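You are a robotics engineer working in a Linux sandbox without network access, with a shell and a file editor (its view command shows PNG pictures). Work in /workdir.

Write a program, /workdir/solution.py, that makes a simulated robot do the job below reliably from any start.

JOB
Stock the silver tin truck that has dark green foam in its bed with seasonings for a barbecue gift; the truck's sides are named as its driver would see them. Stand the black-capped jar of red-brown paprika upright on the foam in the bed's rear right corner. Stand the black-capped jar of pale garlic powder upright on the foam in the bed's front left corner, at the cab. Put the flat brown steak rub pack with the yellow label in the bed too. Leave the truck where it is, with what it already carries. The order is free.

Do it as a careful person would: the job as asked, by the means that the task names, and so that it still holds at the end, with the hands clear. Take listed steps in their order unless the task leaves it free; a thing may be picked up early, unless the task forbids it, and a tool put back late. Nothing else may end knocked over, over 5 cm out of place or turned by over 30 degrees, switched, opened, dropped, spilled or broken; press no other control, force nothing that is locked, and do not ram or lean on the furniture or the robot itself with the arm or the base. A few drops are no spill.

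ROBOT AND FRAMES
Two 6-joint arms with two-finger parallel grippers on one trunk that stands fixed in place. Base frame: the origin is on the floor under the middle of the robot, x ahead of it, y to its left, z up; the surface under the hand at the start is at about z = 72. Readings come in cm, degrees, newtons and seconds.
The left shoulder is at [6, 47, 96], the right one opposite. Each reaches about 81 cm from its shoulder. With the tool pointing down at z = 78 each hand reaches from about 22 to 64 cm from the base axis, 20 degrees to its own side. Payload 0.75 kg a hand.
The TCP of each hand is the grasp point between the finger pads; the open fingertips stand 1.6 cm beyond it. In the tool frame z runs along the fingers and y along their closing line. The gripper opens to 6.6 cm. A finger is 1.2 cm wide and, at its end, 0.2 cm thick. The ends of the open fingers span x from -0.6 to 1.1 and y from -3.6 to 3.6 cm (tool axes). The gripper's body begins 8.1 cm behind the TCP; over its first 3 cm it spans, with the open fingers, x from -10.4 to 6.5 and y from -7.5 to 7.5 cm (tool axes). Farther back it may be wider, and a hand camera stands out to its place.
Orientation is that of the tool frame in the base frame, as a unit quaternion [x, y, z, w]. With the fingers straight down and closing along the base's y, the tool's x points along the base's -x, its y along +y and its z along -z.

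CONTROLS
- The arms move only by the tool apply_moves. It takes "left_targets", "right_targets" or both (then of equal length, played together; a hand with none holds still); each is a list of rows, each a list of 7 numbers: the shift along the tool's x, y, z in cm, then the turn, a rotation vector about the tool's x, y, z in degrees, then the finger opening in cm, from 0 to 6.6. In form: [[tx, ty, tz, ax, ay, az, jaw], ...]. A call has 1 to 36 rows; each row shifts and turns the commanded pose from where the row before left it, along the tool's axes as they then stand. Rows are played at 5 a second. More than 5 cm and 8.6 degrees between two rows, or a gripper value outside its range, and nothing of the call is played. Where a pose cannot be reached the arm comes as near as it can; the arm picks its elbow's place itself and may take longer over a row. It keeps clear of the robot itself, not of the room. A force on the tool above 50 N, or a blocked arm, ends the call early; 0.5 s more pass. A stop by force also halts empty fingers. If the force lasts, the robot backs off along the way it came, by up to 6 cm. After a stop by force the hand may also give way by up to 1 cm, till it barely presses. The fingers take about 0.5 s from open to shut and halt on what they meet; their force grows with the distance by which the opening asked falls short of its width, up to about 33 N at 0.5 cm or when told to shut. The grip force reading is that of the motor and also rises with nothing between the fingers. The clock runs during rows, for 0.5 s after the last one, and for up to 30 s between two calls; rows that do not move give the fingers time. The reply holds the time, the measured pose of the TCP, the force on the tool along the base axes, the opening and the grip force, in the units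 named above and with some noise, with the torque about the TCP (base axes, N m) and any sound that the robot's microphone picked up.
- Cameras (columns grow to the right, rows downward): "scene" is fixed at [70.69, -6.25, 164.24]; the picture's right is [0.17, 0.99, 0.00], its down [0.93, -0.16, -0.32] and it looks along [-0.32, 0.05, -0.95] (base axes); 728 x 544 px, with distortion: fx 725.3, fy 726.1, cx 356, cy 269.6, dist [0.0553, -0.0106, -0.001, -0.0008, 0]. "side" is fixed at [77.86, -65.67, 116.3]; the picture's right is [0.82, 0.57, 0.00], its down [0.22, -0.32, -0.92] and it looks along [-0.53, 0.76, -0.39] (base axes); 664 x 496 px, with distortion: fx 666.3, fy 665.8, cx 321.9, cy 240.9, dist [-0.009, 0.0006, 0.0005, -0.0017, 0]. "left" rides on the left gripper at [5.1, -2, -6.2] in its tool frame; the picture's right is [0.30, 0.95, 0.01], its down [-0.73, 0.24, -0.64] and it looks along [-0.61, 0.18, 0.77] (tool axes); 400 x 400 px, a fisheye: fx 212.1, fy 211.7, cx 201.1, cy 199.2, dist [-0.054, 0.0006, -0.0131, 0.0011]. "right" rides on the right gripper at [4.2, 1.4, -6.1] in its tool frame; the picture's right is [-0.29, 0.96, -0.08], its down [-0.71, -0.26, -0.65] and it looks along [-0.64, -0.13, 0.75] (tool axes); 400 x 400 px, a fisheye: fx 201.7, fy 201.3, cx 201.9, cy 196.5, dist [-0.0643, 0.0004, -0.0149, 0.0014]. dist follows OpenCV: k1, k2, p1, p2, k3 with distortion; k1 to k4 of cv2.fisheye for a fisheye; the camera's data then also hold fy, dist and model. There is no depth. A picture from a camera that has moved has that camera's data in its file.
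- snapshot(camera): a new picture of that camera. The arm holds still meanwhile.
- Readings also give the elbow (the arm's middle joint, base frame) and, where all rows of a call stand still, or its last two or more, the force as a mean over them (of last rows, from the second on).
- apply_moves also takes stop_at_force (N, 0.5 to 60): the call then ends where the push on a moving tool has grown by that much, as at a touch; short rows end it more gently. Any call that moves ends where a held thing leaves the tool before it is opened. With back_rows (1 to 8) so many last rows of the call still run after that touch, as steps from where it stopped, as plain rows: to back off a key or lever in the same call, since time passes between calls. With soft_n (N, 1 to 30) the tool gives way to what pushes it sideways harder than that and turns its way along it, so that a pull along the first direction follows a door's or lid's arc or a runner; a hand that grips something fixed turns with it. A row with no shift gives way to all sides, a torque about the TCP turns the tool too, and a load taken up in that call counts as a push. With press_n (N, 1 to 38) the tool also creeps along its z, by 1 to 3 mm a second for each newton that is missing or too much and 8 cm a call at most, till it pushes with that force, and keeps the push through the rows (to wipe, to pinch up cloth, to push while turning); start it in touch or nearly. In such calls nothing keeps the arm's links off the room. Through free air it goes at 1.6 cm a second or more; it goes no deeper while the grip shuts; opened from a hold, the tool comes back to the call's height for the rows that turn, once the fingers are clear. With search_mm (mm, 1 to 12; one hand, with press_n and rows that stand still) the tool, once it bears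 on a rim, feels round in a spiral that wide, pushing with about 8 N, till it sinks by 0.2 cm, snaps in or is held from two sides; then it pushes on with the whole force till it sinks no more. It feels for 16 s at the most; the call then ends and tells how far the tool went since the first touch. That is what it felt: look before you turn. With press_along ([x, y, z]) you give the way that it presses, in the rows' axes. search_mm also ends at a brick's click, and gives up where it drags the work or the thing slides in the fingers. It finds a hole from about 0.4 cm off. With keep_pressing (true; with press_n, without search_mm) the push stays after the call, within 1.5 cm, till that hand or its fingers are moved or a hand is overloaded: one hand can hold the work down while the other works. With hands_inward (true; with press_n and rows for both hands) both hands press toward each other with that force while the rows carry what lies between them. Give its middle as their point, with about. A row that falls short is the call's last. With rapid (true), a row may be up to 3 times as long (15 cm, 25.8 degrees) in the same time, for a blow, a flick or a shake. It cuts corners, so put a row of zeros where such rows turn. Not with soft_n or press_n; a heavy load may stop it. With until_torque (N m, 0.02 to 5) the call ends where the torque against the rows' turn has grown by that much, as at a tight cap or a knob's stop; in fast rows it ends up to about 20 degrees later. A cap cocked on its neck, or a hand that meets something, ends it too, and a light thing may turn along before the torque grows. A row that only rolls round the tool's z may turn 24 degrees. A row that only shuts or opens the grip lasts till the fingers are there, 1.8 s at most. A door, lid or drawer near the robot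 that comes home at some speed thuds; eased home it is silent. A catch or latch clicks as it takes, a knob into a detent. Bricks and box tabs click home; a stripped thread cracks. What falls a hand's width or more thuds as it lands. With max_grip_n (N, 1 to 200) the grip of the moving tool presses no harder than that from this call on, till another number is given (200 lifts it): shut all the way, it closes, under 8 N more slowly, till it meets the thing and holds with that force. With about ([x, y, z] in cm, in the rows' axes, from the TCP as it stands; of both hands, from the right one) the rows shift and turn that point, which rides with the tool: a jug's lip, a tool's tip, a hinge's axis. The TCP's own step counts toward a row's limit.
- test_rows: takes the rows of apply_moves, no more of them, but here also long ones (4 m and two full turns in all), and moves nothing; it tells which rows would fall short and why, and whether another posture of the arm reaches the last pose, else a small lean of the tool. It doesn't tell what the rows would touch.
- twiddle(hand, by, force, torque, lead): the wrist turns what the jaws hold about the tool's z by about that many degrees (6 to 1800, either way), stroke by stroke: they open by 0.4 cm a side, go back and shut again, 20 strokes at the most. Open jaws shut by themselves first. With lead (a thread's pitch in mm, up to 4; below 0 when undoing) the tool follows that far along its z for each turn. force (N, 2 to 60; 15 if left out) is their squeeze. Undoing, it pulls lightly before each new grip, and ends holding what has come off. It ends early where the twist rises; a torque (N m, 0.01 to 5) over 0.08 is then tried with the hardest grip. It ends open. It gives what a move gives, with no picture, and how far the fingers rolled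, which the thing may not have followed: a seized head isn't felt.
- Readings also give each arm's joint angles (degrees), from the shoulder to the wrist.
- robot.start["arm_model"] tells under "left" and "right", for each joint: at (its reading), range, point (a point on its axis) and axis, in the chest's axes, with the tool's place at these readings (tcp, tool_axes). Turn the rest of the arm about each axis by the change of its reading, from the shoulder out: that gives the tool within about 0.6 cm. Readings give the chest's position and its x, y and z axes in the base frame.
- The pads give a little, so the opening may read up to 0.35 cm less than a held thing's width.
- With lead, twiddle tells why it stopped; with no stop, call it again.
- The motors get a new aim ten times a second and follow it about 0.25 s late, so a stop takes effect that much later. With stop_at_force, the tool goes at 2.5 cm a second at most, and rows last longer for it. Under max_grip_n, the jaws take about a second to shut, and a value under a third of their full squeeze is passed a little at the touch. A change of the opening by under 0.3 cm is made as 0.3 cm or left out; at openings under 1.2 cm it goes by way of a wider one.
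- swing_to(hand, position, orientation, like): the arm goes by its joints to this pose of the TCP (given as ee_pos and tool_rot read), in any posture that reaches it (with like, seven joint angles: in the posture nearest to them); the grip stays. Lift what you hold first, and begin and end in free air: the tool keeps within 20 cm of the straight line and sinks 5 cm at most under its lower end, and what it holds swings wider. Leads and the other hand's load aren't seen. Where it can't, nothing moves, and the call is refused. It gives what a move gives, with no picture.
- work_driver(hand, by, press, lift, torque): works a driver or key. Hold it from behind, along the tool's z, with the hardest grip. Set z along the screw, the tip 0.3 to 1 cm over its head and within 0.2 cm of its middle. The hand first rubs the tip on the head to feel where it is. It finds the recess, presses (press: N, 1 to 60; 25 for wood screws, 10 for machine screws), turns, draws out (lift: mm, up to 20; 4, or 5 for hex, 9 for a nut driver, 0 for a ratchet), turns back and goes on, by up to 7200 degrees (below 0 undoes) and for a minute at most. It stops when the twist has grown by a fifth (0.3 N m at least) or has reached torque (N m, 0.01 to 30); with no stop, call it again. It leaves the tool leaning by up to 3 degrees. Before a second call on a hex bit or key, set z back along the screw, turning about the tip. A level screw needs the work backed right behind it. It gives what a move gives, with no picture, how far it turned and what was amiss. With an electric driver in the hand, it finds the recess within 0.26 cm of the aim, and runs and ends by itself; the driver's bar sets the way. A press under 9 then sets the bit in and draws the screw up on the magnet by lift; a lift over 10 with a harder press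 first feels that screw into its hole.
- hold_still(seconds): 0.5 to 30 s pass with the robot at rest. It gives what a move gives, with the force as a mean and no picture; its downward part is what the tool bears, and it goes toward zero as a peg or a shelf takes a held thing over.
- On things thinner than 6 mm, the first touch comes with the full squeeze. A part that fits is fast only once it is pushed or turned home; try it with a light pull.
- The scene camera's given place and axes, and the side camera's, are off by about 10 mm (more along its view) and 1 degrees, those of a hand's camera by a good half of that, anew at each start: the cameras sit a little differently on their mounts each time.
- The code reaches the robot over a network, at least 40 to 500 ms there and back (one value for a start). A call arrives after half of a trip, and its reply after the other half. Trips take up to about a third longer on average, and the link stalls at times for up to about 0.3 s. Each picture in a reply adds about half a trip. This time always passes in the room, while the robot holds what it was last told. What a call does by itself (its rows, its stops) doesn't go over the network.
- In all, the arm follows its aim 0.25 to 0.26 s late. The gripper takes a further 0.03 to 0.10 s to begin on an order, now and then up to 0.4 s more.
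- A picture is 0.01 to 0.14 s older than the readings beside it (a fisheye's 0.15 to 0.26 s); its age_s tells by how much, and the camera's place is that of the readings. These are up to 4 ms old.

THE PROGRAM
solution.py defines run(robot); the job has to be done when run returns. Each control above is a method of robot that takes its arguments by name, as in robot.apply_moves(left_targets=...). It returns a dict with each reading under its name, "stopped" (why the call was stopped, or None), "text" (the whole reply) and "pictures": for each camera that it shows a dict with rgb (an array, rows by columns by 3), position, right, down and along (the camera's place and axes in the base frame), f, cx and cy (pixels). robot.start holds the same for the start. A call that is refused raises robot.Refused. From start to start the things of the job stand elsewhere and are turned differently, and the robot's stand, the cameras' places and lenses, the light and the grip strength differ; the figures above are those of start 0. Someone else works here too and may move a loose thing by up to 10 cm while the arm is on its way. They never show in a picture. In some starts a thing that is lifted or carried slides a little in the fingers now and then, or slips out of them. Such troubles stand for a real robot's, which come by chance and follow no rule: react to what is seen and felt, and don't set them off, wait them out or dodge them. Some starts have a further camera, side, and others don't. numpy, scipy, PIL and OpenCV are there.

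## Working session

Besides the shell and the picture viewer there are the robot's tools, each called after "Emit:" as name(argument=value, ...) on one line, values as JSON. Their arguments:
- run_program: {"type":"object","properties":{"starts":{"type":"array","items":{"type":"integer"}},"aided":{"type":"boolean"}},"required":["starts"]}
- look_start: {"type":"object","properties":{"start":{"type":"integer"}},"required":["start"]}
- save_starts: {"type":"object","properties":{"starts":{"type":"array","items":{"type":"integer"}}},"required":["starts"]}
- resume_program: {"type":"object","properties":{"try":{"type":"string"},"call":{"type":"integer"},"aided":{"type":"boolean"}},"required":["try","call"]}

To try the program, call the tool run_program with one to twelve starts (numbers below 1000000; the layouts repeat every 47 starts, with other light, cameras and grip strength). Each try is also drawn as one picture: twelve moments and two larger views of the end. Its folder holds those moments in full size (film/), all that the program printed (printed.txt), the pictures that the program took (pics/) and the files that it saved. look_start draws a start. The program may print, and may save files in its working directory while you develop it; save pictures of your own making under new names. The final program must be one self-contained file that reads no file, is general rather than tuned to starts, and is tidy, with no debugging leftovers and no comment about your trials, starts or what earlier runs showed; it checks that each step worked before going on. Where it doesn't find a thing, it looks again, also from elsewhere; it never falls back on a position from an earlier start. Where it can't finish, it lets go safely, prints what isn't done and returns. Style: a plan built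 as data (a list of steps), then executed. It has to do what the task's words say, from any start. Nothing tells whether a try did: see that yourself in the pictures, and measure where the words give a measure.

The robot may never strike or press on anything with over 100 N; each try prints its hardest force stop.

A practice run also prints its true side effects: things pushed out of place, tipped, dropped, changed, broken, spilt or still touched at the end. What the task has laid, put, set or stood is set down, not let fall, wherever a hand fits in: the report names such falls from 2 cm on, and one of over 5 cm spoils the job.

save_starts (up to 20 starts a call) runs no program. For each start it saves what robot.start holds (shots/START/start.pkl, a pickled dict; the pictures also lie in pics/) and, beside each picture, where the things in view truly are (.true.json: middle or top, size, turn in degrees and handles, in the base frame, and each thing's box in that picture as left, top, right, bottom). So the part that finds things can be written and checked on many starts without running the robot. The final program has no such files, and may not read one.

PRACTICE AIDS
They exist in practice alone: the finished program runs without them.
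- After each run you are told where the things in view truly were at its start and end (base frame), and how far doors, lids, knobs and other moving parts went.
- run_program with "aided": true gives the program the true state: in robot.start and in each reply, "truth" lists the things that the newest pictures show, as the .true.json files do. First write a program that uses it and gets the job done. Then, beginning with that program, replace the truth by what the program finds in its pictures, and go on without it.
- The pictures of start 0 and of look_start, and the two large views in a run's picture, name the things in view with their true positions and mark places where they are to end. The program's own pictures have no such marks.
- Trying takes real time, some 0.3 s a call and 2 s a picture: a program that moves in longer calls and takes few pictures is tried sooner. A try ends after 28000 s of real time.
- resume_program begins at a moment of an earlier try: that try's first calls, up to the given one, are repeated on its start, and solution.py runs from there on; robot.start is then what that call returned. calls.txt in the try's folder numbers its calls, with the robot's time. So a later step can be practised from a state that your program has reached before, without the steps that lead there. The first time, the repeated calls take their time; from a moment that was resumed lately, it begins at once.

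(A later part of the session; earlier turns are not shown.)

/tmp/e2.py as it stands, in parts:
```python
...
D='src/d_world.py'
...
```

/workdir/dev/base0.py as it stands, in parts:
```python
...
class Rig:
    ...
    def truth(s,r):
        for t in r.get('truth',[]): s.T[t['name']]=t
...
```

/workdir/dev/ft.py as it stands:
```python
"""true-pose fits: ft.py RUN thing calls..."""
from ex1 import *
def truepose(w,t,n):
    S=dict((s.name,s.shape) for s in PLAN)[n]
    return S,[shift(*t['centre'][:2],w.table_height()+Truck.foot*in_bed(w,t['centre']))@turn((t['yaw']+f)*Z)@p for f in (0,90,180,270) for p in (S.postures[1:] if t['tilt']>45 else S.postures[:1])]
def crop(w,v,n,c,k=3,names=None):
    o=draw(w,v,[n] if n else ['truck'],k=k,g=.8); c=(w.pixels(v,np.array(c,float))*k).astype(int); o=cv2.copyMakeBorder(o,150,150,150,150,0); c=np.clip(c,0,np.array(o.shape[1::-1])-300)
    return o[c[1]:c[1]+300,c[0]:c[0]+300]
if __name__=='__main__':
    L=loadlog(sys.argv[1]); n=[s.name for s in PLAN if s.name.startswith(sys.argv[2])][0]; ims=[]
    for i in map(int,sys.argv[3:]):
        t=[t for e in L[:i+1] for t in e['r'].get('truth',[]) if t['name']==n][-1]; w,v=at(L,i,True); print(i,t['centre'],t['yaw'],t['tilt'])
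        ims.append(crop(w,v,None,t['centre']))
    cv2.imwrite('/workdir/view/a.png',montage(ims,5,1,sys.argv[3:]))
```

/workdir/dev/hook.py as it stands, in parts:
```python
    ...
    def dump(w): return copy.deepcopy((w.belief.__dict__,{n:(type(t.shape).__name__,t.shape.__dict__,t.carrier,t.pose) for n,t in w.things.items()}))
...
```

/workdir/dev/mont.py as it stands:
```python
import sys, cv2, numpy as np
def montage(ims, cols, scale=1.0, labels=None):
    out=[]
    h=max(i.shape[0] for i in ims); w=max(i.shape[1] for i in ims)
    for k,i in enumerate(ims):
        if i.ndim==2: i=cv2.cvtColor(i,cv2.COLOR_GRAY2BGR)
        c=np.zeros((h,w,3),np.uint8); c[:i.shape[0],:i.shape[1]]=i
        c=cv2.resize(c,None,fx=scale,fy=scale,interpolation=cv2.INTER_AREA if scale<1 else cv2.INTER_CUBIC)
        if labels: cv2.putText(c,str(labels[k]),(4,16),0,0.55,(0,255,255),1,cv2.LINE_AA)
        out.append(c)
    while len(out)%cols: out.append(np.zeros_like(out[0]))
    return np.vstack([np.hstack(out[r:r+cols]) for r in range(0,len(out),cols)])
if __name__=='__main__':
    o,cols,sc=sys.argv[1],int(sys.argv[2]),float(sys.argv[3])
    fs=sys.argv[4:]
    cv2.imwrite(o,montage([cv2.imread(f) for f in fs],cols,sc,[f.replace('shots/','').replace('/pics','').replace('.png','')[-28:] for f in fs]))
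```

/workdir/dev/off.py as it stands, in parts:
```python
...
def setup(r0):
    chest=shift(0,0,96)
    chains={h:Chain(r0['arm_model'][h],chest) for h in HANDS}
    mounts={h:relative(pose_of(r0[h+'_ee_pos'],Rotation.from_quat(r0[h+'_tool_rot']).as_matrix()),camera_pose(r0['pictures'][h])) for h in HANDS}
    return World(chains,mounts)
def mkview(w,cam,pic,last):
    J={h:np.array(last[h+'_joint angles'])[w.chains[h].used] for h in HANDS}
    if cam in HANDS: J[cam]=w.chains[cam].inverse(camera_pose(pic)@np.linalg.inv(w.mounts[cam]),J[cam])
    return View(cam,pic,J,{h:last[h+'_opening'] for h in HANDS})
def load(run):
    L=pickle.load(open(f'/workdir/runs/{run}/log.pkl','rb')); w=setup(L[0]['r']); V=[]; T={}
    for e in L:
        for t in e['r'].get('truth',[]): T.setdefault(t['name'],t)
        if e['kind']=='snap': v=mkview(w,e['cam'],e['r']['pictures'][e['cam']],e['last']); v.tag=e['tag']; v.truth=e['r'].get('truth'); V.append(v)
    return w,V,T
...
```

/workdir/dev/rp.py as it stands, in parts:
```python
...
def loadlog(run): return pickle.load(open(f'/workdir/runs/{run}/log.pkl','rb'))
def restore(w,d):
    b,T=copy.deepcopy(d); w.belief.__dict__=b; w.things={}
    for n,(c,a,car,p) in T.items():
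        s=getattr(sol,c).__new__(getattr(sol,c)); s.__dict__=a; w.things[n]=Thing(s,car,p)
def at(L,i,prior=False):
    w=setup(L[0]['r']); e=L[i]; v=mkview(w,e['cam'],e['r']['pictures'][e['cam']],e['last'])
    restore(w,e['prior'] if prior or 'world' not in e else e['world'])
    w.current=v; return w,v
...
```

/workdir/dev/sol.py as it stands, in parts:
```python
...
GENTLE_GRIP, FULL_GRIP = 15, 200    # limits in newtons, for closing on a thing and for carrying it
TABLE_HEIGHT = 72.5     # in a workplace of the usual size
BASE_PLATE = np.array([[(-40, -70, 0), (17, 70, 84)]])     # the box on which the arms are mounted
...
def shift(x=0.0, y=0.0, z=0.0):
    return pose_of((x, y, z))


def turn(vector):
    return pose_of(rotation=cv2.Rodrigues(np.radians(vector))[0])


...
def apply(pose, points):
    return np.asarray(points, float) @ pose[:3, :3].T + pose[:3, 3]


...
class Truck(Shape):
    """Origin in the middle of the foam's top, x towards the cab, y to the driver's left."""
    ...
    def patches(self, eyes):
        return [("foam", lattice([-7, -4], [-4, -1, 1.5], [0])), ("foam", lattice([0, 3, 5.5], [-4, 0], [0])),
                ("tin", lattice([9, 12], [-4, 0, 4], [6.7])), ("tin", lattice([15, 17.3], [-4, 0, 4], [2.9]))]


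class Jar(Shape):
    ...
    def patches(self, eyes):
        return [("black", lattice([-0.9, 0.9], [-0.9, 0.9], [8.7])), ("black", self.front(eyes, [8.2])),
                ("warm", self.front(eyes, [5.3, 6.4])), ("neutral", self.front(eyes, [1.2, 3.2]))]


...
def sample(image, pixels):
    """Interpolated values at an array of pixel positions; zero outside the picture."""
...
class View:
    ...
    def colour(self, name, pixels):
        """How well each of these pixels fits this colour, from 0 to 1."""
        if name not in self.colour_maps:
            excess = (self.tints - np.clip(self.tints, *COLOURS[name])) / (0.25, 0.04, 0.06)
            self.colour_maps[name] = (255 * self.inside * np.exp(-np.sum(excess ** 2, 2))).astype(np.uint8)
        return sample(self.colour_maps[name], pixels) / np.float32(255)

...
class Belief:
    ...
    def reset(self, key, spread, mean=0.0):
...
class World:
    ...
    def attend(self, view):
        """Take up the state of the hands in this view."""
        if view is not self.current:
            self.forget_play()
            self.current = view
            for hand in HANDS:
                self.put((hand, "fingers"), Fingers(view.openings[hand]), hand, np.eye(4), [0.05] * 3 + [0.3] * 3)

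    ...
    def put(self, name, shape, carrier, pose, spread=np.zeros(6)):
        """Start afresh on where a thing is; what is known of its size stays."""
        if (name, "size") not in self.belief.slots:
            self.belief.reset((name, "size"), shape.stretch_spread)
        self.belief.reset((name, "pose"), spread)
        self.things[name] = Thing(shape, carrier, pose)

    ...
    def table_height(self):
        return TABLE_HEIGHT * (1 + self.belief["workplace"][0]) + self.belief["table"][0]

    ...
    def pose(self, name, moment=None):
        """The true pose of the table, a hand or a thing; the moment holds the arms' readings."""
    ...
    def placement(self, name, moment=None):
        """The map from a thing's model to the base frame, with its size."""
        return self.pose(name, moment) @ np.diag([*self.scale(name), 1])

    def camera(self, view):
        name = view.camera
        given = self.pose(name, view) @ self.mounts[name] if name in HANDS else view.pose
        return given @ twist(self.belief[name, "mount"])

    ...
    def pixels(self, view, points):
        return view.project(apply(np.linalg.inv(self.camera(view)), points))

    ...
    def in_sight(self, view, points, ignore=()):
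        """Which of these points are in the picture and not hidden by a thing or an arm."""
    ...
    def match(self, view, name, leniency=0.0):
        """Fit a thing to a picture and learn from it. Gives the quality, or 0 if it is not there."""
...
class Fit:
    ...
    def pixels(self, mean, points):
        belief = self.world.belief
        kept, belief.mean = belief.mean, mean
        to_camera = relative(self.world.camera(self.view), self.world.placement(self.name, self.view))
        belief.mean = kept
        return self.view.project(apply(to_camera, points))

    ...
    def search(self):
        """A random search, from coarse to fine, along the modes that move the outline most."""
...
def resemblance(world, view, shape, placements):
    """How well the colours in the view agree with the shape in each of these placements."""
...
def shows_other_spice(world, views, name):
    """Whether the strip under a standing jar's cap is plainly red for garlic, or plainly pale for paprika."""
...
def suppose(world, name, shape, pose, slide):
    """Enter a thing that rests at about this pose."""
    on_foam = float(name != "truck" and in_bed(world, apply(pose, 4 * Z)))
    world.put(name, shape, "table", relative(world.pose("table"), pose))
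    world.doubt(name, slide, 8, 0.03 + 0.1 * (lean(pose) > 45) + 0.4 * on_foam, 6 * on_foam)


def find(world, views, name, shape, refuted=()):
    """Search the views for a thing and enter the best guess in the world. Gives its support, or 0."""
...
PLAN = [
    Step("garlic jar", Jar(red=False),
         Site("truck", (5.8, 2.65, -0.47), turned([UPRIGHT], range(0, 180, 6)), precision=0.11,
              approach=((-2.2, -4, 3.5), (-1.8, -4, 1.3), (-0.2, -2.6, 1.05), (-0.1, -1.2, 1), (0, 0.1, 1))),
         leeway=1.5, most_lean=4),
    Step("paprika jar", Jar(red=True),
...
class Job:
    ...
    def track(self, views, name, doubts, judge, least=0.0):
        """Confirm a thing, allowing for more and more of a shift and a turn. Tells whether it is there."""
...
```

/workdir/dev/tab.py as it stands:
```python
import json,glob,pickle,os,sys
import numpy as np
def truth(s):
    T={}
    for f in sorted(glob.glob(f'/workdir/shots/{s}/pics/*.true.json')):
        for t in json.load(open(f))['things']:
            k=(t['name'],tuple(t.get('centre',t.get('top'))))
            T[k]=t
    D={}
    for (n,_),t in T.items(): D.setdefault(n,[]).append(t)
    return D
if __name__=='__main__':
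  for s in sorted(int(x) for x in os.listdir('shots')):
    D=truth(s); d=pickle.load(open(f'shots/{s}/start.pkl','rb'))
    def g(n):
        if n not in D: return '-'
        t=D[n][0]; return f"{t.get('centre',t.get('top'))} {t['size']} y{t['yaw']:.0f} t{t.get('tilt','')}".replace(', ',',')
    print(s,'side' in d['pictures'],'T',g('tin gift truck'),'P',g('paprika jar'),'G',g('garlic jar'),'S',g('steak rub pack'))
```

```bash
cd /workdir/dev; cat rp.py; sed -n 1,40p off.py; python3 - <<'E'
import pickle
L=pickle.load(open('/workdir/runs/022_start149/log.pkl','rb'))
print([(i,e['cam'][0]) for i,e in enumerate(L[:215]) if e['kind']=='snap'])
E
```

```text
"""show snapshots with overlay: rp.py RUN call call ...  (p-prefixed call: prior)"""
from off import *
import sol
def loadlog(run): return pickle.load(open(f'/workdir/runs/{run}/log.pkl','rb'))
def restore(w,d):
    b,T=copy.deepcopy(d); w.belief.__dict__=b; w.things={}
    for n,(c,a,car,p) in T.items():
        s=getattr(sol,c).__new__(getattr(sol,c)); s.__dict__=a; w.things[n]=Thing(s,car,p)
def at(L,i,prior=False):
    w=setup(L[0]['r']); e=L[i]; v=mkview(w,e['cam'],e['r']['pictures'][e['cam']],e['last'])
    restore(w,e['prior'] if prior or 'world' not in e else e['world'])
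    w.current=v; return w,v
if __name__=='__main__':
    ims=[];lab=[]
    for a in sys.argv[1:]:
        if '_' in a: L=loadlog(a); r=a; continue
        w,v=at(L,int(a.lstrip('pn')),a[0]=='p')
        if a[0]=='n': w.things={}
        o=draw(w,v,k=2); ims.append(o[:520,40:760] if v.fisheye else cv2.resize(o,(696,520),interpolation=cv2.INTER_AREA)); lab.append(r+' '+a)
    cv2.imwrite('/workdir/view/a.png',montage(ims,min(3,len(ims)),.7 if len(ims)>2 else 1,lab))
import sys,pickle,time; sys.path.insert(0,'/workdir/dev')
from sol import *
from mont import montage
from tab import truth
np.set_printoptions(suppress=True,linewidth=200,precision=2)
def setup(r0):
    chest=shift(0,0,96)
    chains={h:Chain(r0['arm_model'][h],chest) for h in HANDS}
    mounts={h:relative(pose_of(r0[h+'_ee_pos'],Rotation.from_quat(r0[h+'_tool_rot']).as_matrix()),camera_pose(r0['pictures'][h])) for h in HANDS}
    return World(chains,mounts)
def mkview(w,cam,pic,last):
    J={h:np.array(last[h+'_joint angles'])[w.chains[h].used] for h in HANDS}
    if cam in HANDS: J[cam]=w.chains[cam].inverse(camera_pose(pic)@np.linalg.inv(w.mounts[cam]),J[cam])
    return View(cam,pic,J,{h:last[h+'_opening'] for h in HANDS})
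def load(run):
    L=pickle.load(open(f'/workdir/runs/{run}/log.pkl','rb')); w=setup(L[0]['r']); V=[]; T={}
    for e in L:
        for t in e['r'].get('truth',[]): T.setdefault(t['name'],t)
        if e['kind']=='snap': v=mkview(w,e['cam'],e['r']['pictures'][e['cam']],e['last']); v.tag=e['tag']; v.truth=e['r'].get('truth'); V.append(v)
    return w,V,T
def draw(w,v,names=None,k=2,g=.7):
    o=cv2.resize((255*(v.picture['rgb'][...,::-1]/255.)**g).astype(np.uint8),None,fx=k,fy=k,interpolation=cv2.INTER_CUBIC)
    for n in names or w.things:
        f=Fit.__new__(Fit); f.world,f.view,f.name=w,v,n; f.gather()
        if len(f.points):
            for p,c in zip(f.pixels(w.belief.mean,f.points),f.channels): cv2.circle(o,tuple(int(z) for z in np.round((p+.5)*k-.5)),1 if k>1 else 0,(0,255,0) if c==0 else (255,100,0),-1)
    return o
def puttruth(w,T,sp=1):
    b=T['gift truck bed']
    w.put('truck',Truck(),'table',shift(*b['top'][:2])@turn(b['yaw']*Z),[.04*sp,.04*sp,0,0,0,.3*sp])
    for n,S in(('garlic jar',Jar),('paprika jar',Jar),('steak rub pack',Pack)):
        t=T[n]; w.put(n,S(),'table',shift(*t['centre'][:2])@turn(t['yaw']*Z),[.04*sp,.04*sp,0,0,0,.3*sp*(S is Pack)])
    w.belief.reset('table',[.04*sp],T['garlic jar']['foot_top_z'][0])
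[(5, 's'), (6, 'l'), (7, 'r'), (10, 'l'), (13, 'l'), (15, 'l'), (17, 'l'), (20, 'l'), (25, 'r'), (28, 'r'), (30, 'r'), (33, 'r'), (36, 'r'), (41, 'l'), (46, 'r'), (51, 'l'), (56, 'r'), (60, 'r'), (64, 'r'), (68, 'r'), (71, 'r'), (74, 'r'), (76, 'r'), (79, 'r'), (82, 'r'), (86, 'r'), (92, 'l'), (97, 'r'), (101, 'r'), (105, 'r'), (108, 'r'), (111, 'r'), (116, 'l'), (121, 'r'), (125, 'r'), (131, 'l'), (136, 'r'), (140, 'r'), (143, 'r'), (146, 'r'), (149, 'r'), (154, 'l'), (159, 'r'), (163, 'r'), (167, 'r'), (170, 'r'), (174, 'r'), (179, 'l'), (182, 's'), (183, 'l'), (184, 'r'), (187, 'r'), (190, 'r'), (195, 'l'), (197, 'l'), (202, 'r'), (207, 'l'), (209, 'l'), (214, 'r')]
```

```bash
cd /workdir/dev; python3 rp.py 022_start149 n5 n46 n190 p195 p197 p209
```

```text
(no output)
```

View /workdir/view/a.png

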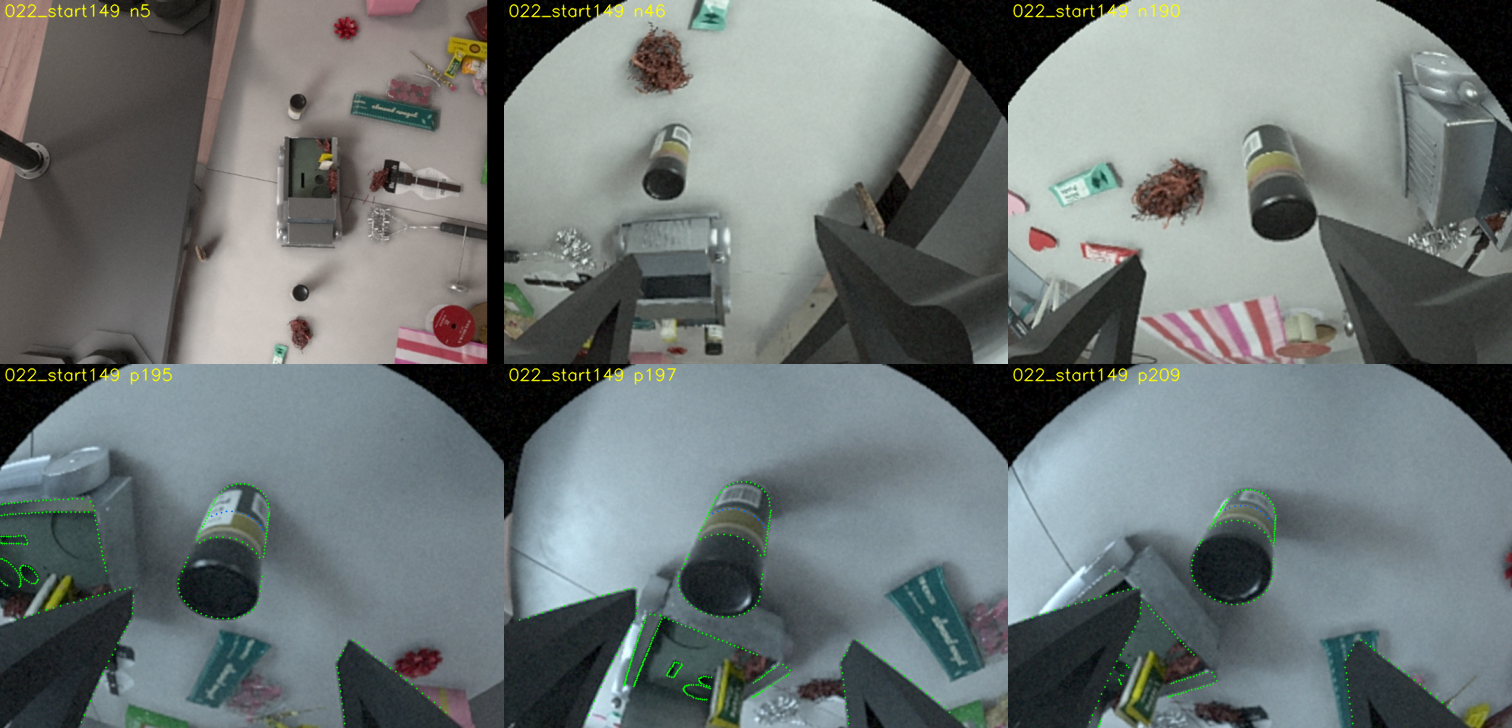

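```bash
cd /workdir/dev; cat > k1.py <<'E'
"""patch colours of a thing at its true place: k1.py RUN thing calls"""
from rp import *
L=loadlog(sys.argv[1]); st=[s for s in PLAN if s.name.startswith(sys.argv[2])][0]; n=st.name
t=[t for e in L for t in e['r'].get('truth',[]) if t['name']==n][0]
for i in map(int,sys.argv[3:]):
    w,v=at(L,i,True)
    if i<52: restore(w,L[56]['prior'])
    w.current=None; suppose(w,n,st.shape,shift(*t['centre'][:2],w.table_height())@turn(t['yaw']*Z),.4); q=w.match(v,n,.3)
    P=w.placement(n)[None]; eyes=(np.linalg.inv(P)@w.camera(v)[:,3])[:,:3]; o=[]
    for c,p in st.shape.patches(eyes):
        px=w.pixels(v,apply(P[0],p)).reshape(-1,2); o.append(f'{c} {v.colour(c,px).mean():.2f}{np.median(sample(v.tints,px),0)}')
    print(i,v.camera[0],f'q{q:.2f} like{resemblance(w,v,st.shape,P)[0]:.2f}',shows_other_spice(w,[v],n),v.white,*o)
E
python3 k1.py 022_start149 gar 5 41 51 195 197 207 209;python3 k1.py 022_start149 pap 5 46 51 71 79 187 190
```

```text
5 s q0.50 like0.70 False [128.9  115.97 110.84] black 0.88[-1.99  0.04  0.07] black 0.87[-1.19  0.    0.05] warm 0.67[-0.44 -0.    0.11] neutral 0.96[ 0.27 -0.06  0.02]
41 l q0.93 like0.12 False [ 98.77 114.95 123.36] black 0.13[-1.32 -0.11 -0.04] black 0.12[-1.55 -0.12 -0.05] warm 1.00[-0.76  0.09  0.29] neutral 0.85[-0.49 -0.02  0.02]
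51 l q0.85 like0.00 False [ 99.08 115.65 125.34] black 0.00[-2.82 -0.    0.04] black 0.00[-2.96  0.01 -0.08] warm 0.00[-2.58 -0.07 -0.06] neutral 0.38[-0.73 -0.    0.04]
195 l q0.59 like0.13 False [ 84.07  98.33 105.36] black 0.05[-1.86 -0.16 -0.09] black 0.44[-1.09 -0.06 -0.02] warm 0.80[-0.17  0.06  0.24] neutral 0.93[-0.05 -0.04  0.01]
197 l q0.81 like0.48 False [ 99.14 116.49 125.04] black 0.36[-1.79 -0.09 -0.03] black 0.64[-1.18 -0.05 -0.01] warm 1.00[-0.55  0.08  0.23] neutral 1.00[-0.33 -0.    0.02]
207 l q0.66 like0.10 False [ 88.98 102.08 108.45] black 0.04[-1.63 -0.11 -0.05] black 0.37[-1.32 -0.09 -0.03] warm 0.68[0.09 0.03 0.2 ] neutral 0.84[-0.2  -0.07 -0.01]
209 l q0.60 like0.29 False [ 98.63 115.84 124.46] black 0.30[-1.88 -0.1  -0.08] black 0.29[-0.84 -0.04 -0.01] warm 0.98[-0.39  0.05  0.2 ] neutral 1.00[-0.19 -0.01  0.02]
5 s q0.90 like0.03 False [128.9  115.97 110.84] black 0.75[-1.61 -0.04 -0.02] black 0.05[-0.45 -0.03  0.03] warm 0.02[-0.23 -0.04  0.02] neutral 1.00[ 0.07 -0.05  0.02]
46 r q0.51 like0.78 False [133.95 144.03 135.49] black 1.00[-1.88 -0.    0.02] black 0.70[-1.02 -0.   -0.01] warm 0.87[-0.34  0.08  0.21] neutral 1.00[ 0.05 -0.01 -0.01]
51 l q0.92 like0.17 False [ 99.08 115.65 125.34] black 0.42[-1.25 -0.07 -0.04] black 0.12[-1.21 -0.12 -0.04] warm 0.90[-0.54  0.08  0.2 ] neutral 0.62[-0.57 -0.09 -0.  ]
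71 r q0.72 like0.51 False [113.19 122.17 116.11] black 1.00[-1.72 -0.02  0.02] black 0.27[-0.88 -0.01  0.01] warm 0.98[-0.22  0.08  0.21] neutral 1.00[-0.37 -0.01  0.01]
79 r q0.89 like0.14 True [150.15 161.43 153.73] black 1.00[-1.54  0.05  0.02] black 1.00[-1.41  0.02  0.01] warm 0.05[-1.22  0.01  0.01] neutral 0.34[-0.7   0.02  0.21]
187 r q0.80 like0.84 False [132.42 141.02 134.64] black 0.75[-2.04 -0.    0.04] black 0.94[-1.29 -0.01  0.02] warm 0.99[-0.35  0.1   0.18] neutral 1.00[ 0.04 -0.02 -0.01]
190 r q0.75 like0.95 False [153.29 164.78 157.43] black 0.98[-2.07  0.02  0.01] black 0.95[-1.22 -0.02  0.01] warm 0.97[-0.49  0.08  0.21] neutral 1.00[-0.67 -0.01  0.01]
```

Emit:
save_starts(starts=[149,188,189,190,191,192,193,194,195,196,197,198,199,200,201,202,203,204,205,206])

```text
shots/149: start.pkl, pics/000_scene.true.json, pics/000_right.true.json, pics/000_left.true.json, pics/000_side.true.json
shots/188: start.pkl, pics/000_scene.true.json, pics/000_right.true.json, pics/000_left.true.json, pics/000_side.true.json
shots/189: start.pkl, pics/000_scene.true.json, pics/000_right.true.json, pics/000_left.true.json, pics/000_side.true.json
shots/190: start.pkl, pics/000_scene.true.json, pics/000_right.true.json, pics/000_left.true.json, pics/000_side.true.json
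shots/191: start.pkl, pics/000_scene.true.json, pics/000_right.true.json, pics/000_left.true.json, pics/000_side.true.json
shots/192: start.pkl, pics/000_scene.true.json, pics/000_right.true.json, pics/000_left.true.json, pics/000_side.true.json
shots/193: start.pkl, pics/000_scene.true.json, pics/000_right.true.json, pics/000_left.true.json, pics/000_side.true.json
shots/194: start.pkl, pics/000_scene.true.json, pics/000_right.true.json, pics/000_left.true.json, pics/000_side.true.json
shots/195: start.pkl, pics/000_scene.true.json, pics/000_right.true.json, pics/000_left.true.json, pics/000_side.true.json
shots/196: start.pkl, pics/000_scene.true.json, pics/000_right.true.json, pics/000_left.true.json, pics/000_side.true.json
shots/197: start.pkl, pics/000_scene.true.json, pics/000_right.true.json, pics/000_left.true.json, pics/000_side.true.json
shots/198: start.pkl, pics/000_scene.true.json, pics/000_right.true.json, pics/000_left.true.json, pics/000_side.true.json
shots/199: start.pkl, pics/000_scene.true.json, pics/000_right.true.json, pics/000_left.true.json, pics/000_side.true.json
shots/200: start.pkl, pics/000_scene.true.json, pics/000_right.true.json, pics/000_left.true.json, pics/000_side.true.json
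shots/201: start.pkl, pics/000_scene.true.json, pics/000_right.true.json, pics/000_left.true.json, pics/000_side.true.json
shots/202: start.pkl, pics/000_scene.true.json, pics/000_right.true.json, pics/000_left.true.json, pics/000_side.true.json
shots/203: start.pkl, pics/000_scene.true.json, pics/000_right.true.json, pics/000_left.true.json, pics/000_side.true.json
shots/204: start.pkl, pics/000_scene.true.json, pics/000_right.true.json, pics/000_left.true.json, pics/000_side.true.json
shots/205: start.pkl, pics/000_scene.true.json, pics/000_right.true.json, pics/000_left.true.json, pics/000_side.true.json
shots/206: start.pkl, pics/000_scene.true.json, pics/000_right.true.json, pics/000_left.true.json, pics/000_side.true.json
```

```bash
cd /workdir/dev; cat f2.py; cat g1.py | head -30; df -h /workdir | tail -1; du -sh ../shots ../runs
```

```text
"""f2.py RUN thing calls : replay find"""
from ft import *
import sol
L=loadlog(sys.argv[1]); st=[s for s in PLAN if s.name.startswith(sys.argv[2])][0]; n=st.name; I=list(map(int,sys.argv[3:]))
V=[at(L,i,True)[1] for i in I]; w,_=at(L,I[-1],True); t=[t for e in L[:I[-1]+1] for t in e['r'].get('truth',[]) if t['name']==n][-1]
w.things.pop(n,None)
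for posture in st.shape.postures:
  for p in likely_poses(w,V,st.shape,posture,[]):
    c=apply(p,4.4*Z); d=np.linalg.norm(c-t['centre']); print(round(lean(p)),c,round(d,1))
    if d<3:
        def tr(_):
            suppose(w,n,st.shape,p,.7)
            for i,v in zip(I,V):
                w.attend(v); q=Fit(w,v,n).quality; w.match(v,n); print('  ',i,round(q,2),*[f'{x:.1f}'.lstrip('0') for x in per_edge(w,v,n)],'|',patch(w,v,n),isinstance(st.shape,Jar) and shows_other_spice(w,[v],n))
            return 0
        w.best_of(tr,[0])
from off import *
import os
bad=0;n=0;E=[]
for s in sorted(int(x) for x in os.listdir('../shots')):
    r0=pickle.load(open(f'../shots/{s}/start.pkl','rb')); b=truth(s)['gift truck bed'][0]; k=(1+float(sys.argv[1]))/(b['size'][0]/15.65)
    p=dict(r0['pictures']['scene']); p['position']=k*np.array(p['position'])
    w=setup(r0); J={h:w.chains[h].posture(tool_pose((40,46*sd,102),-50*sd,12)) for h,sd in zip(HANDS,(1,-1))}
    v=View('scene',p,J,dict.fromkeys(HANDS,6.6)); w.attend(v)
    ok=find_truck(w,v); e=np.r_[w.pose('truck')[:3,3]-k*np.array(b['top']),wrap(bearing(w.pose('truck')[:,0])-b['yaw'])] if ok else np.full(4,99.)
    if np.abs(e).max()>4.5: print(s,round(ok,2),e)
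    else: E.append(e)
print(sys.argv[1],len(E),np.mean(E,0),np.std(E,0))
/dev/vda        252G  7.5G   74G  10% /
406M	../shots
4.9G	../runs
```

Emit:
save_starts(starts=[207,208,209,210,211,212,213,214,215,216,217,218,219,220,221,235,236,237,238,239])

```text
shots/207: start.pkl, pics/000_scene.true.json, pics/000_right.true.json, pics/000_left.true.json, pics/000_side.true.json
shots/208: start.pkl, pics/000_scene.true.json, pics/000_right.true.json, pics/000_left.true.json, pics/000_side.true.json
shots/209: start.pkl, pics/000_scene.true.json, pics/000_right.true.json, pics/000_left.true.json, pics/000_side.true.json
shots/210: start.pkl, pics/000_scene.true.json, pics/000_right.true.json, pics/000_left.true.json, pics/000_side.true.json
shots/211: start.pkl, pics/000_scene.true.json, pics/000_right.true.json, pics/000_left.true.json, pics/000_side.true.json
shots/212: start.pkl, pics/000_scene.true.json, pics/000_right.true.json, pics/000_left.true.json, pics/000_side.true.json
shots/213: start.pkl, pics/000_scene.true.json, pics/000_right.true.json, pics/000_left.true.json, pics/000_side.true.json
shots/214: start.pkl, pics/000_scene.true.json, pics/000_right.true.json, pics/000_left.true.json, pics/000_side.true.json
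shots/215: start.pkl, pics/000_scene.true.json, pics/000_right.true.json, pics/000_left.true.json, pics/000_side.true.json
shots/216: start.pkl, pics/000_scene.true.json, pics/000_right.true.json, pics/000_left.true.json, pics/000_side.true.json
shots/217: start.pkl, pics/000_scene.true.json, pics/000_right.true.json, pics/000_left.true.json, pics/000_side.true.json
shots/218: start.pkl, pics/000_scene.true.json, pics/000_right.true.json, pics/000_left.true.json, pics/000_side.true.json
shots/219: start.pkl, pics/000_scene.true.json, pics/000_right.true.json, pics/000_left.true.json, pics/000_side.true.json
shots/220: start.pkl, pics/000_scene.true.json, pics/000_right.true.json, pics/000_left.true.json, pics/000_side.true.json
shots/221: start.pkl, pics/000_scene.true.json, pics/000_right.true.json, pics/000_left.true.json, pics/000_side.true.json
shots/235: start.pkl, pics/000_scene.true.json, pics/000_right.true.json, pics/000_left.true.json, pics/000_side.true.json
shots/236: start.pkl, pics/000_scene.true.json, pics/000_right.true.json, pics/000_left.true.json, pics/000_side.true.json
shots/237: start.pkl, pics/000_scene.true.json, pics/000_right.true.json, pics/000_left.true.json, pics/000_side.true.json
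shots/238: start.pkl, pics/000_scene.true.json, pics/000_right.true.json, pics/000_left.true.json, pics/000_side.true.json
shots/239: start.pkl, pics/000_scene.true.json, pics/000_right.true.json, pics/000_left.true.json, pics/000_side.true.json
```

Emit:
save_starts(starts=[240,241,242,243,244,245,246,247,248,249,250,251,252,253,254,255,256,257,258,259])

```text
shots/240: start.pkl, pics/000_scene.true.json, pics/000_right.true.json, pics/000_left.true.json, pics/000_side.true.json
shots/241: start.pkl, pics/000_scene.true.json, pics/000_right.true.json, pics/000_left.true.json, pics/000_side.true.json
shots/242: start.pkl, pics/000_scene.true.json, pics/000_right.true.json, pics/000_left.true.json, pics/000_side.true.json
shots/243: start.pkl, pics/000_scene.true.json, pics/000_right.true.json, pics/000_left.true.json, pics/000_side.true.json
shots/244: start.pkl, pics/000_scene.true.json, pics/000_right.true.json, pics/000_left.true.json, pics/000_side.true.json
shots/245: start.pkl, pics/000_scene.true.json, pics/000_right.true.json, pics/000_left.true.json, pics/000_side.true.json
shots/246: start.pkl, pics/000_scene.true.json, pics/000_right.true.json, pics/000_left.true.json, pics/000_side.true.json
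shots/247: start.pkl, pics/000_scene.true.json, pics/000_right.true.json, pics/000_left.true.json, pics/000_side.true.json
shots/248: start.pkl, pics/000_scene.true.json, pics/000_right.true.json, pics/000_left.true.json, pics/000_side.true.json
shots/249: start.pkl, pics/000_scene.true.json, pics/000_right.true.json, pics/000_left.true.json, pics/000_side.true.json
shots/250: start.pkl, pics/000_scene.true.json, pics/000_right.true.json, pics/000_left.true.json, pics/000_side.true.json
shots/251: start.pkl, pics/000_scene.true.json, pics/000_right.true.json, pics/000_left.true.json, pics/000_side.true.json
shots/252: start.pkl, pics/000_scene.true.json, pics/000_right.true.json, pics/000_left.true.json, pics/000_side.true.json
shots/253: start.pkl, pics/000_scene.true.json, pics/000_right.true.json, pics/000_left.true.json, pics/000_side.true.json
shots/254: start.pkl, pics/000_scene.true.json, pics/000_right.true.json, pics/000_left.true.json, pics/000_side.true.json
shots/255: start.pkl, pics/000_scene.true.json, pics/000_right.true.json, pics/000_left.true.json, pics/000_side.true.json
shots/256: start.pkl, pics/000_scene.true.json, pics/000_right.true.json, pics/000_left.true.json, pics/000_side.true.json
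shots/257: start.pkl, pics/000_scene.true.json, pics/000_right.true.json, pics/000_left.true.json, pics/000_side.true.json
shots/258: start.pkl, pics/000_scene.true.json, pics/000_right.true.json, pics/000_left.true.json, pics/000_side.true.json
shots/259: start.pkl, pics/000_scene.true.json, pics/000_right.true.json, pics/000_left.true.json, pics/000_side.true.json
```

```bash
cd /workdir/dev; cat > k2.py <<'E'
"""tints of all patches at fitted true places in the start pictures -> k2_N.pkl"""
from off import *
import os
out=[]
for s in sorted(int(x) for x in os.listdir('../shots'))[int(sys.argv[1])::2]:
    r0=pickle.load(open(f'../shots/{s}/start.pkl','rb')); D=truth(s); b=D['gift truck bed'][0]
    for cam in ('scene','left','right'):
        w=setup(r0); v=mkview(w,cam,r0['pictures'][cam],r0); w.belief.reset('workplace',[.005],b['size'][0]/15.65-1)
        w.belief.reset('table',[.1],0); w.belief.mean[w.belief.slots['table']]=D['garlic jar'][0]['foot_top_z'][0]-w.table_height(); w.attend(v)
        for n,sh,t in [('truck',Truck(),dict(b,centre=b['top']))]+[(st.name,st.shape,D[st.name][0]) for st in PLAN if st.name in D]:
            w.put(n,sh,'table',shift(*t['centre'][:2])@turn(t['yaw']*Z),[.1,.1,0,0,0,.5*(not sh.is_round)])
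        for n in [n for n in w.things if isinstance(n,str)]:
            sh=w.things[n].shape; P=w.placement(n)[None]
            if not w.in_sight(v,apply(P[0],[(0,0,.5),(0,0,8.)]),[n]).all(): continue
            q=w.match(v,n)
            if q<.55: continue
            P=w.placement(n)[None]; eyes=(np.linalg.inv(P)@w.camera(v)[:,3])[:,:3]
            if not w.in_sight(v,apply(P[0],[(0,0,.5),(0,0,8.)]),[n]).all(): continue
            out.append(dict(s=s,cam=cam,n=n,q=q,el=np.degrees(np.arctan2(eyes[0,2]-5,np.hypot(*eyes[0,:2]))),like=resemblance(w,v,sh,P)[0],white=v.white,
               P=[(c,sample(v.tints,w.pixels(v,apply(P[0],p)).reshape(-1,2))) for c,p in sh.patches(eyes)]))
pickle.dump(out,open(f'k2_{sys.argv[1]}.pkl','wb'))
E
export OMP_NUM_THREADS=1; python3 k2.py 0 & python3 k2.py 1; wait
cat > k3.py <<'E'
from off import *
O=sum([pickle.load(open(f'k2_{i}.pkl','rb')) for i in(0,1)],[])
for n in('truck','jar','pack'):
  for sc in(0,1):
    R=[o for o in O if n in o['n'] and (o['cam']=='scene')==sc and (o['el']<68 or n=='truck')]
    if not R: continue
    print(n,'scene' if sc else 'hand',len(R),'like',np.percentile([o['like'] for o in R],[0,2,5,10,50]),[(o['s'],o['cam'][0]) for o in sorted(R,key=lambda o:o['like'])[:6]])
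    for k in range(4):
        M=np.array([np.median(o['P'][k][1],0) for o in R]); print('   ',R[0]['P'][k][0],*np.percentile(M,[1,5,50,95,99],axis=0).T)
E
python3 k3.py
```

```text
truck hand 47 like [0.   0.   0.   0.04 0.32] [(14, 'l'), (70, 'l'), (11, 'l'), (77, 'l'), (198, 'l'), (79, 'l')]
    foam [-1.51 -1.44 -0.94 -0.74 -0.71] [-0.15 -0.14 -0.12 -0.08 -0.05] [0.02 0.06 0.08 0.11 0.12]
    foam [-1.48 -1.38 -1.06 -0.81 -0.71] [-0.15 -0.15 -0.11 -0.05 -0.01] [0.02 0.04 0.08 0.11 0.12]
    tin [-1.67 -1.63 -1.21 -0.25 -0.06] [-0.04 -0.03  0.01  0.07  0.09] [-0.03 -0.02  0.    0.05  0.08]
    tin [-2.03 -1.68 -1.05 -0.1   0.  ] [-0.04 -0.02  0.    0.04  0.05] [-0.04 -0.03 -0.    0.03  0.06]
truck scene 130 like [0.15 0.35 0.52 0.63 0.85] [(32, 's'), (244, 's'), (104, 's'), (98, 's'), (12, 's'), (7, 's')]
    foam [-1.36 -1.32 -1.06 -0.84 -0.78] [-0.19 -0.17 -0.13 -0.1  -0.09] [0.05 0.06 0.09 0.12 0.13]
    foam [-1.61 -1.43 -1.15 -0.91 -0.88] [-0.17 -0.16 -0.12 -0.09 -0.08] [0.05 0.06 0.09 0.13 0.14]
    tin [-1.19 -0.85 -0.62 -0.34 -0.27] [-0.08 -0.06 -0.03 -0.    0.01] [-0.05 -0.04 -0.01  0.03  0.04]
    tin [-1.51 -1.01 -0.55 -0.23 -0.03] [-0.09 -0.07 -0.04 -0.01 -0.  ] [-0.07 -0.06 -0.02  0.01  0.03]
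jar hand 198 like [0.   0.13 0.24 0.29 0.61] [(69, 'r'), (20, 'r'), (149, 'l'), (68, 'r'), (253, 'l'), (252, 'r')]
    black [-2.11 -2.05 -1.74 -1.1  -0.96] [-0.06 -0.03  0.02  0.07  0.1 ] [-0.09 -0.07  0.    0.06  0.08]
    black [-1.69 -1.57 -1.   -0.73 -0.69] [-0.03 -0.01  0.01  0.05  0.13] [-0.06 -0.04  0.02  0.06  0.08]
    warm [-0.97 -0.69 -0.39 -0.03  0.05] [0.   0.02 0.07 0.11 0.15] [0.02 0.05 0.17 0.31 0.32]
    neutral [-1.06 -0.9  -0.4  -0.05  0.13] [-0.04 -0.03 -0.01  0.01  0.02] [-0.03 -0.01  0.02  0.05  0.07]
jar scene 73 like [0.   0.01 0.03 0.05 0.48] [(249, 's'), (259, 's'), (95, 's'), (54, 's'), (24, 's'), (7, 's')]
    black [-2.15 -2.08 -1.55 -0.76 -0.54] [-0.04 -0.03  0.01  0.08  0.09] [-0.11 -0.09 -0.    0.08  0.09]
    black [-1.3  -1.19 -0.87 -0.46 -0.4 ] [-0.02 -0.02  0.01  0.03  0.05] [-0.04 -0.03  0.01  0.06  0.07]
    warm [-0.94 -0.87 -0.41 -0.03  0.04] [-0.    0.01  0.06  0.09  0.1 ] [0.01 0.02 0.11 0.28 0.31]
    neutral [-1.13 -0.92 -0.5  -0.07  0.07] [-0.05 -0.03 -0.01  0.01  0.03] [-0.03 -0.01  0.01  0.05  0.06]
pack hand 66 like [0.24 0.26 0.33 0.39 0.79] [(190, 'l'), (247, 'l'), (249, 'l'), (68, 'l'), (102, 'l'), (96, 'l')]
    brown [-1.05 -0.85 -0.45 -0.14 -0.05] [0.08 0.1  0.15 0.22 0.24] [0.03 0.04 0.09 0.19 0.21]
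    warm [-0.84 -0.7  -0.35  0.01  0.07] [0.04 0.05 0.1  0.18 0.19] [0.   0.01 0.08 0.25 0.27]
    cold [-0.5  -0.39  0.35  0.54  0.57] [-0.08 -0.07 -0.02  0.01  0.04] [-0.12 -0.09 -0.01  0.02  0.04]
    cold [-1.31 -0.57  0.15  0.48  0.51] [-0.06 -0.05 -0.01  0.01  0.03] [-0.12 -0.06 -0.01  0.07  0.12]
pack scene 33 like [0.33 0.33 0.38 0.49 0.77] [(200, 's'), (1, 's'), (198, 's'), (239, 's'), (249, 's'), (3, 's')]
    brown [-1.24 -1.13 -0.63 -0.23 -0.05] [0.07 0.07 0.12 0.22 0.23] [0.   0.02 0.09 0.16 0.18]
    warm [-1.12 -0.86 -0.52  0.    0.16] [0.01 0.01 0.08 0.13 0.19] [0.02 0.03 0.11 0.27 0.31]
    cold [-0.57 -0.15  0.31  0.57  0.63] [-0.13 -0.09 -0.03 -0.01  0.  ] [-0.07 -0.06 -0.01  0.03  0.05]
    cold [-0.02  0.12  0.3   0.56  0.7 ] [-0.11 -0.07 -0.03 -0.01  0.  ] [-0.07 -0.06 -0.01  0.03  0.04]
```

```bash
cd /workdir/dev; export OMP_NUM_THREADS=1; python3 f2.py 022_start149 pap 5 6 7 10 13 15 17 20 25 28 30 33 36 41 46 51 56 60 | cut -c1-190 | awk '!/^   [0-9]+ 0.0 /'; ls *.pkl; cat ex5.py | head -30
```

```text
0 [42.   24.   77.05] 47.4
0 [19.5  46.5  77.05] 74.9
0 [20.   43.5  77.05] 71.9
0 [19.5  49.5  77.05] 77.7
90 [ 23.36 -16.46  74.65] 24.7
90 [ 23.36 -15.04  74.65] 25.2
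90 [ 16.04 -13.    74.65] 32.7
90 [ 21.   -18.96  74.65] 26.5
cal0.pkl
cal12.pkl
cal16.pkl
cal32.pkl
cal49.pkl
cal56.pkl
cal6.pkl
cx.pkl
ex.pkl
k2_0.pkl
k2_1.pkl
res.pkl
rr.pkl
shape.pkl
from ex1 import *
import sol
Q=[]
for o,w,V,J in cases('pick','ste'):
    n=o['name']; w.doubt(n,.1,1); v=V[0]; eye=relative(w.placement(n),w.camera(v))[:3,3]; q=[]; P=[]
    for sol.GR in(0,1):
        f=Fit(w,v,n); q.append(f.quality); m=w.belief.mean; w.belief.mean=f.mean; P.append(apply(relative(w.pose(v.camera,v),w.pose(n)),7*Z)); w.belief.mean=m
    Q.append([abs(eye[1])/np.linalg.norm(eye-5.5*Z),*q,(P[1]-P[0])[1]])
print(*[np.array(q) for q in sorted(Q)])
```

```bash
cd /workdir/dev; cat > b1.py <<'E'
"""benchmark of find and inspect on logged runs: b1.py tag part [filter]"""
from rp import *
import glob,re,sol
out=[]; cf=sol.confirm; N=[]
def conf(w,v,n): r=cf(w,v,n); N.append((r,apply(w.pose(n),4.4*Z))); return r
sol.confirm=conf
runs=[f.split('/')[3] for f in sorted(glob.glob('/workdir/runs/*/log.pkl')) if int(f.split('/')[3][:3]) not in(15,17,18) and int(f.split('/')[3][:3])>=14 and re.search(sys.argv[3] if sys.argv[3:] else '.',f)]
for run in runs[int(sys.argv[2])::2]:
    L=loadlog(run); lines=[l.split() for l in open(f'/workdir/runs/{run}/out.txt') if re.match(r' *\d+ +\d+ ',l)]; picked=False; first=0; seen=set()
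    if 'truth' not in L[0]['r']: continue
    for k,l in enumerate(lines):
        if l[2:4]==['>','pick']: picked=True
        if l[2:4]!=['>','locate'] or int(l[0])>330: continue
        st=[s for s in PLAN if s.name.startswith(l[4])][0]; n=st.name
        if picked or n in seen: first=int(l[0])+1
        seen.add(n)
        f=[x for x in lines[k:] if x[2]=='find']; ins=[x for x in lines[k:] if x[2]=='insp']
        if not f: continue
        end=int(f[0][0]); I=[i for i in range(first,end+1) if L[i]['kind']=='snap']
        t=[t for e in L[:end+1] for t in e['r'].get('truth',[]) if t['name']==n][-1]; key=(n,*np.round(t['centre']))
        if t['centre'][2]<60 or key in seen: continue
        seen.add(key)
        V=[at(L,i,True)[1] for i in I]; w,_=at(L,end); w.current=None; N.clear(); t0=time.time()
        others=[w.pose(o) for o in w.things if isinstance(o,str) and o not in(n,'truck')]
        find(w,V,n,st.shape,others); good=[np.linalg.norm(c-t['centre'])<3.2 for r,c in N]
        o=dict(run=run,i=end,n=n[:3],tilt=t['tilt'],true=max([r for (r,c),g in zip(N,good) if g],default=-1),false=max([r for (r,c),g in zip(N,good) if not g],default=0),t=time.time()-t0)
        if ins:
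            e=int(ins[0][0]); J=[i for i in range(end+1,e+1) if L[i]['kind']=='snap'][-2:]; V=[at(L,i,True)[1] for i in J]; w,_=at(L,e,True); w.current=None
            j=Job.__new__(Job); j.world=w; real=np.linalg.norm(apply(w.pose(n),4.4*Z)-t['centre'])<3.2
            o['insp' if real else 'finsp']=j.track(V,n,[(0,0),(1,20)],cf)
        out.append(o)
pickle.dump(out,open(f'b1_{sys.argv[1]}_{sys.argv[2]}.pkl','wb'))
E
cat > b2.py <<'E'
import pickle,sys,numpy as np
np.set_printoptions(precision=2,suppress=True,linewidth=200)
for tag in sys.argv[1:]:
    O=sum([pickle.load(open(f'b1_{tag}_{i}.pkl','rb')) for i in(0,1)],[]); print(tag,len(O),'time',round(np.mean([o['t'] for o in O]),1))
    for n in('gar','pap','ste'):
        R=[o for o in O if o['n']==n]; print(' ',n,'true',np.percentile([o['true'] for o in R],[0,10,50]),'false',np.percentile([o['false'] for o in R],[50,90,100]),'insp',np.sort([o['insp'] for o in R if 'insp' in o])[[0,1,2,3,8]],'finsp',np.array([o['finsp'] for o in R if 'finsp' in o]))
    print('  ',*[f"{o['run'].replace('start','')}@{o['i']}{o['n']}{'L'*(o['tilt']>45)} {o['true']:.1f}/{o['false']:.1f};" for o in O if o['true']<1.5*o['false'] or o['true']<.3])
E
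export OMP_NUM_THREADS=1; python3 b1.py old 0 & python3 b1.py old 1; wait; python3 b2.py old
```

```text
old 116 time 4.9
  gar true [0.25 1.31 2.75] false [0.25 0.52 0.72] insp [0.31 0.63 0.81 0.83 0.94] finsp [0. 0.]
  pap true [-1.    1.42  2.56] false [0.26 0.62 1.31] insp [0.   0.27 0.57 0.66 0.93] finsp [0.61 0.28 0.  ]
  ste true [1.41 2.09 3.49] false [1.5  2.4  3.18] insp [0.85 0.9  0.98 1.03 1.13] finsp []
   014_2@62ste 3.9/2.7; 019_24@61gar 0.3/0.4; 020_24@61gar 0.3/0.5; 020_3@50ste 2.7/2.4; 022_149@60pap -1.0/0.3; 014_4@63ste 3.5/3.2; 020_7@203pap -1.0/0.1;
```

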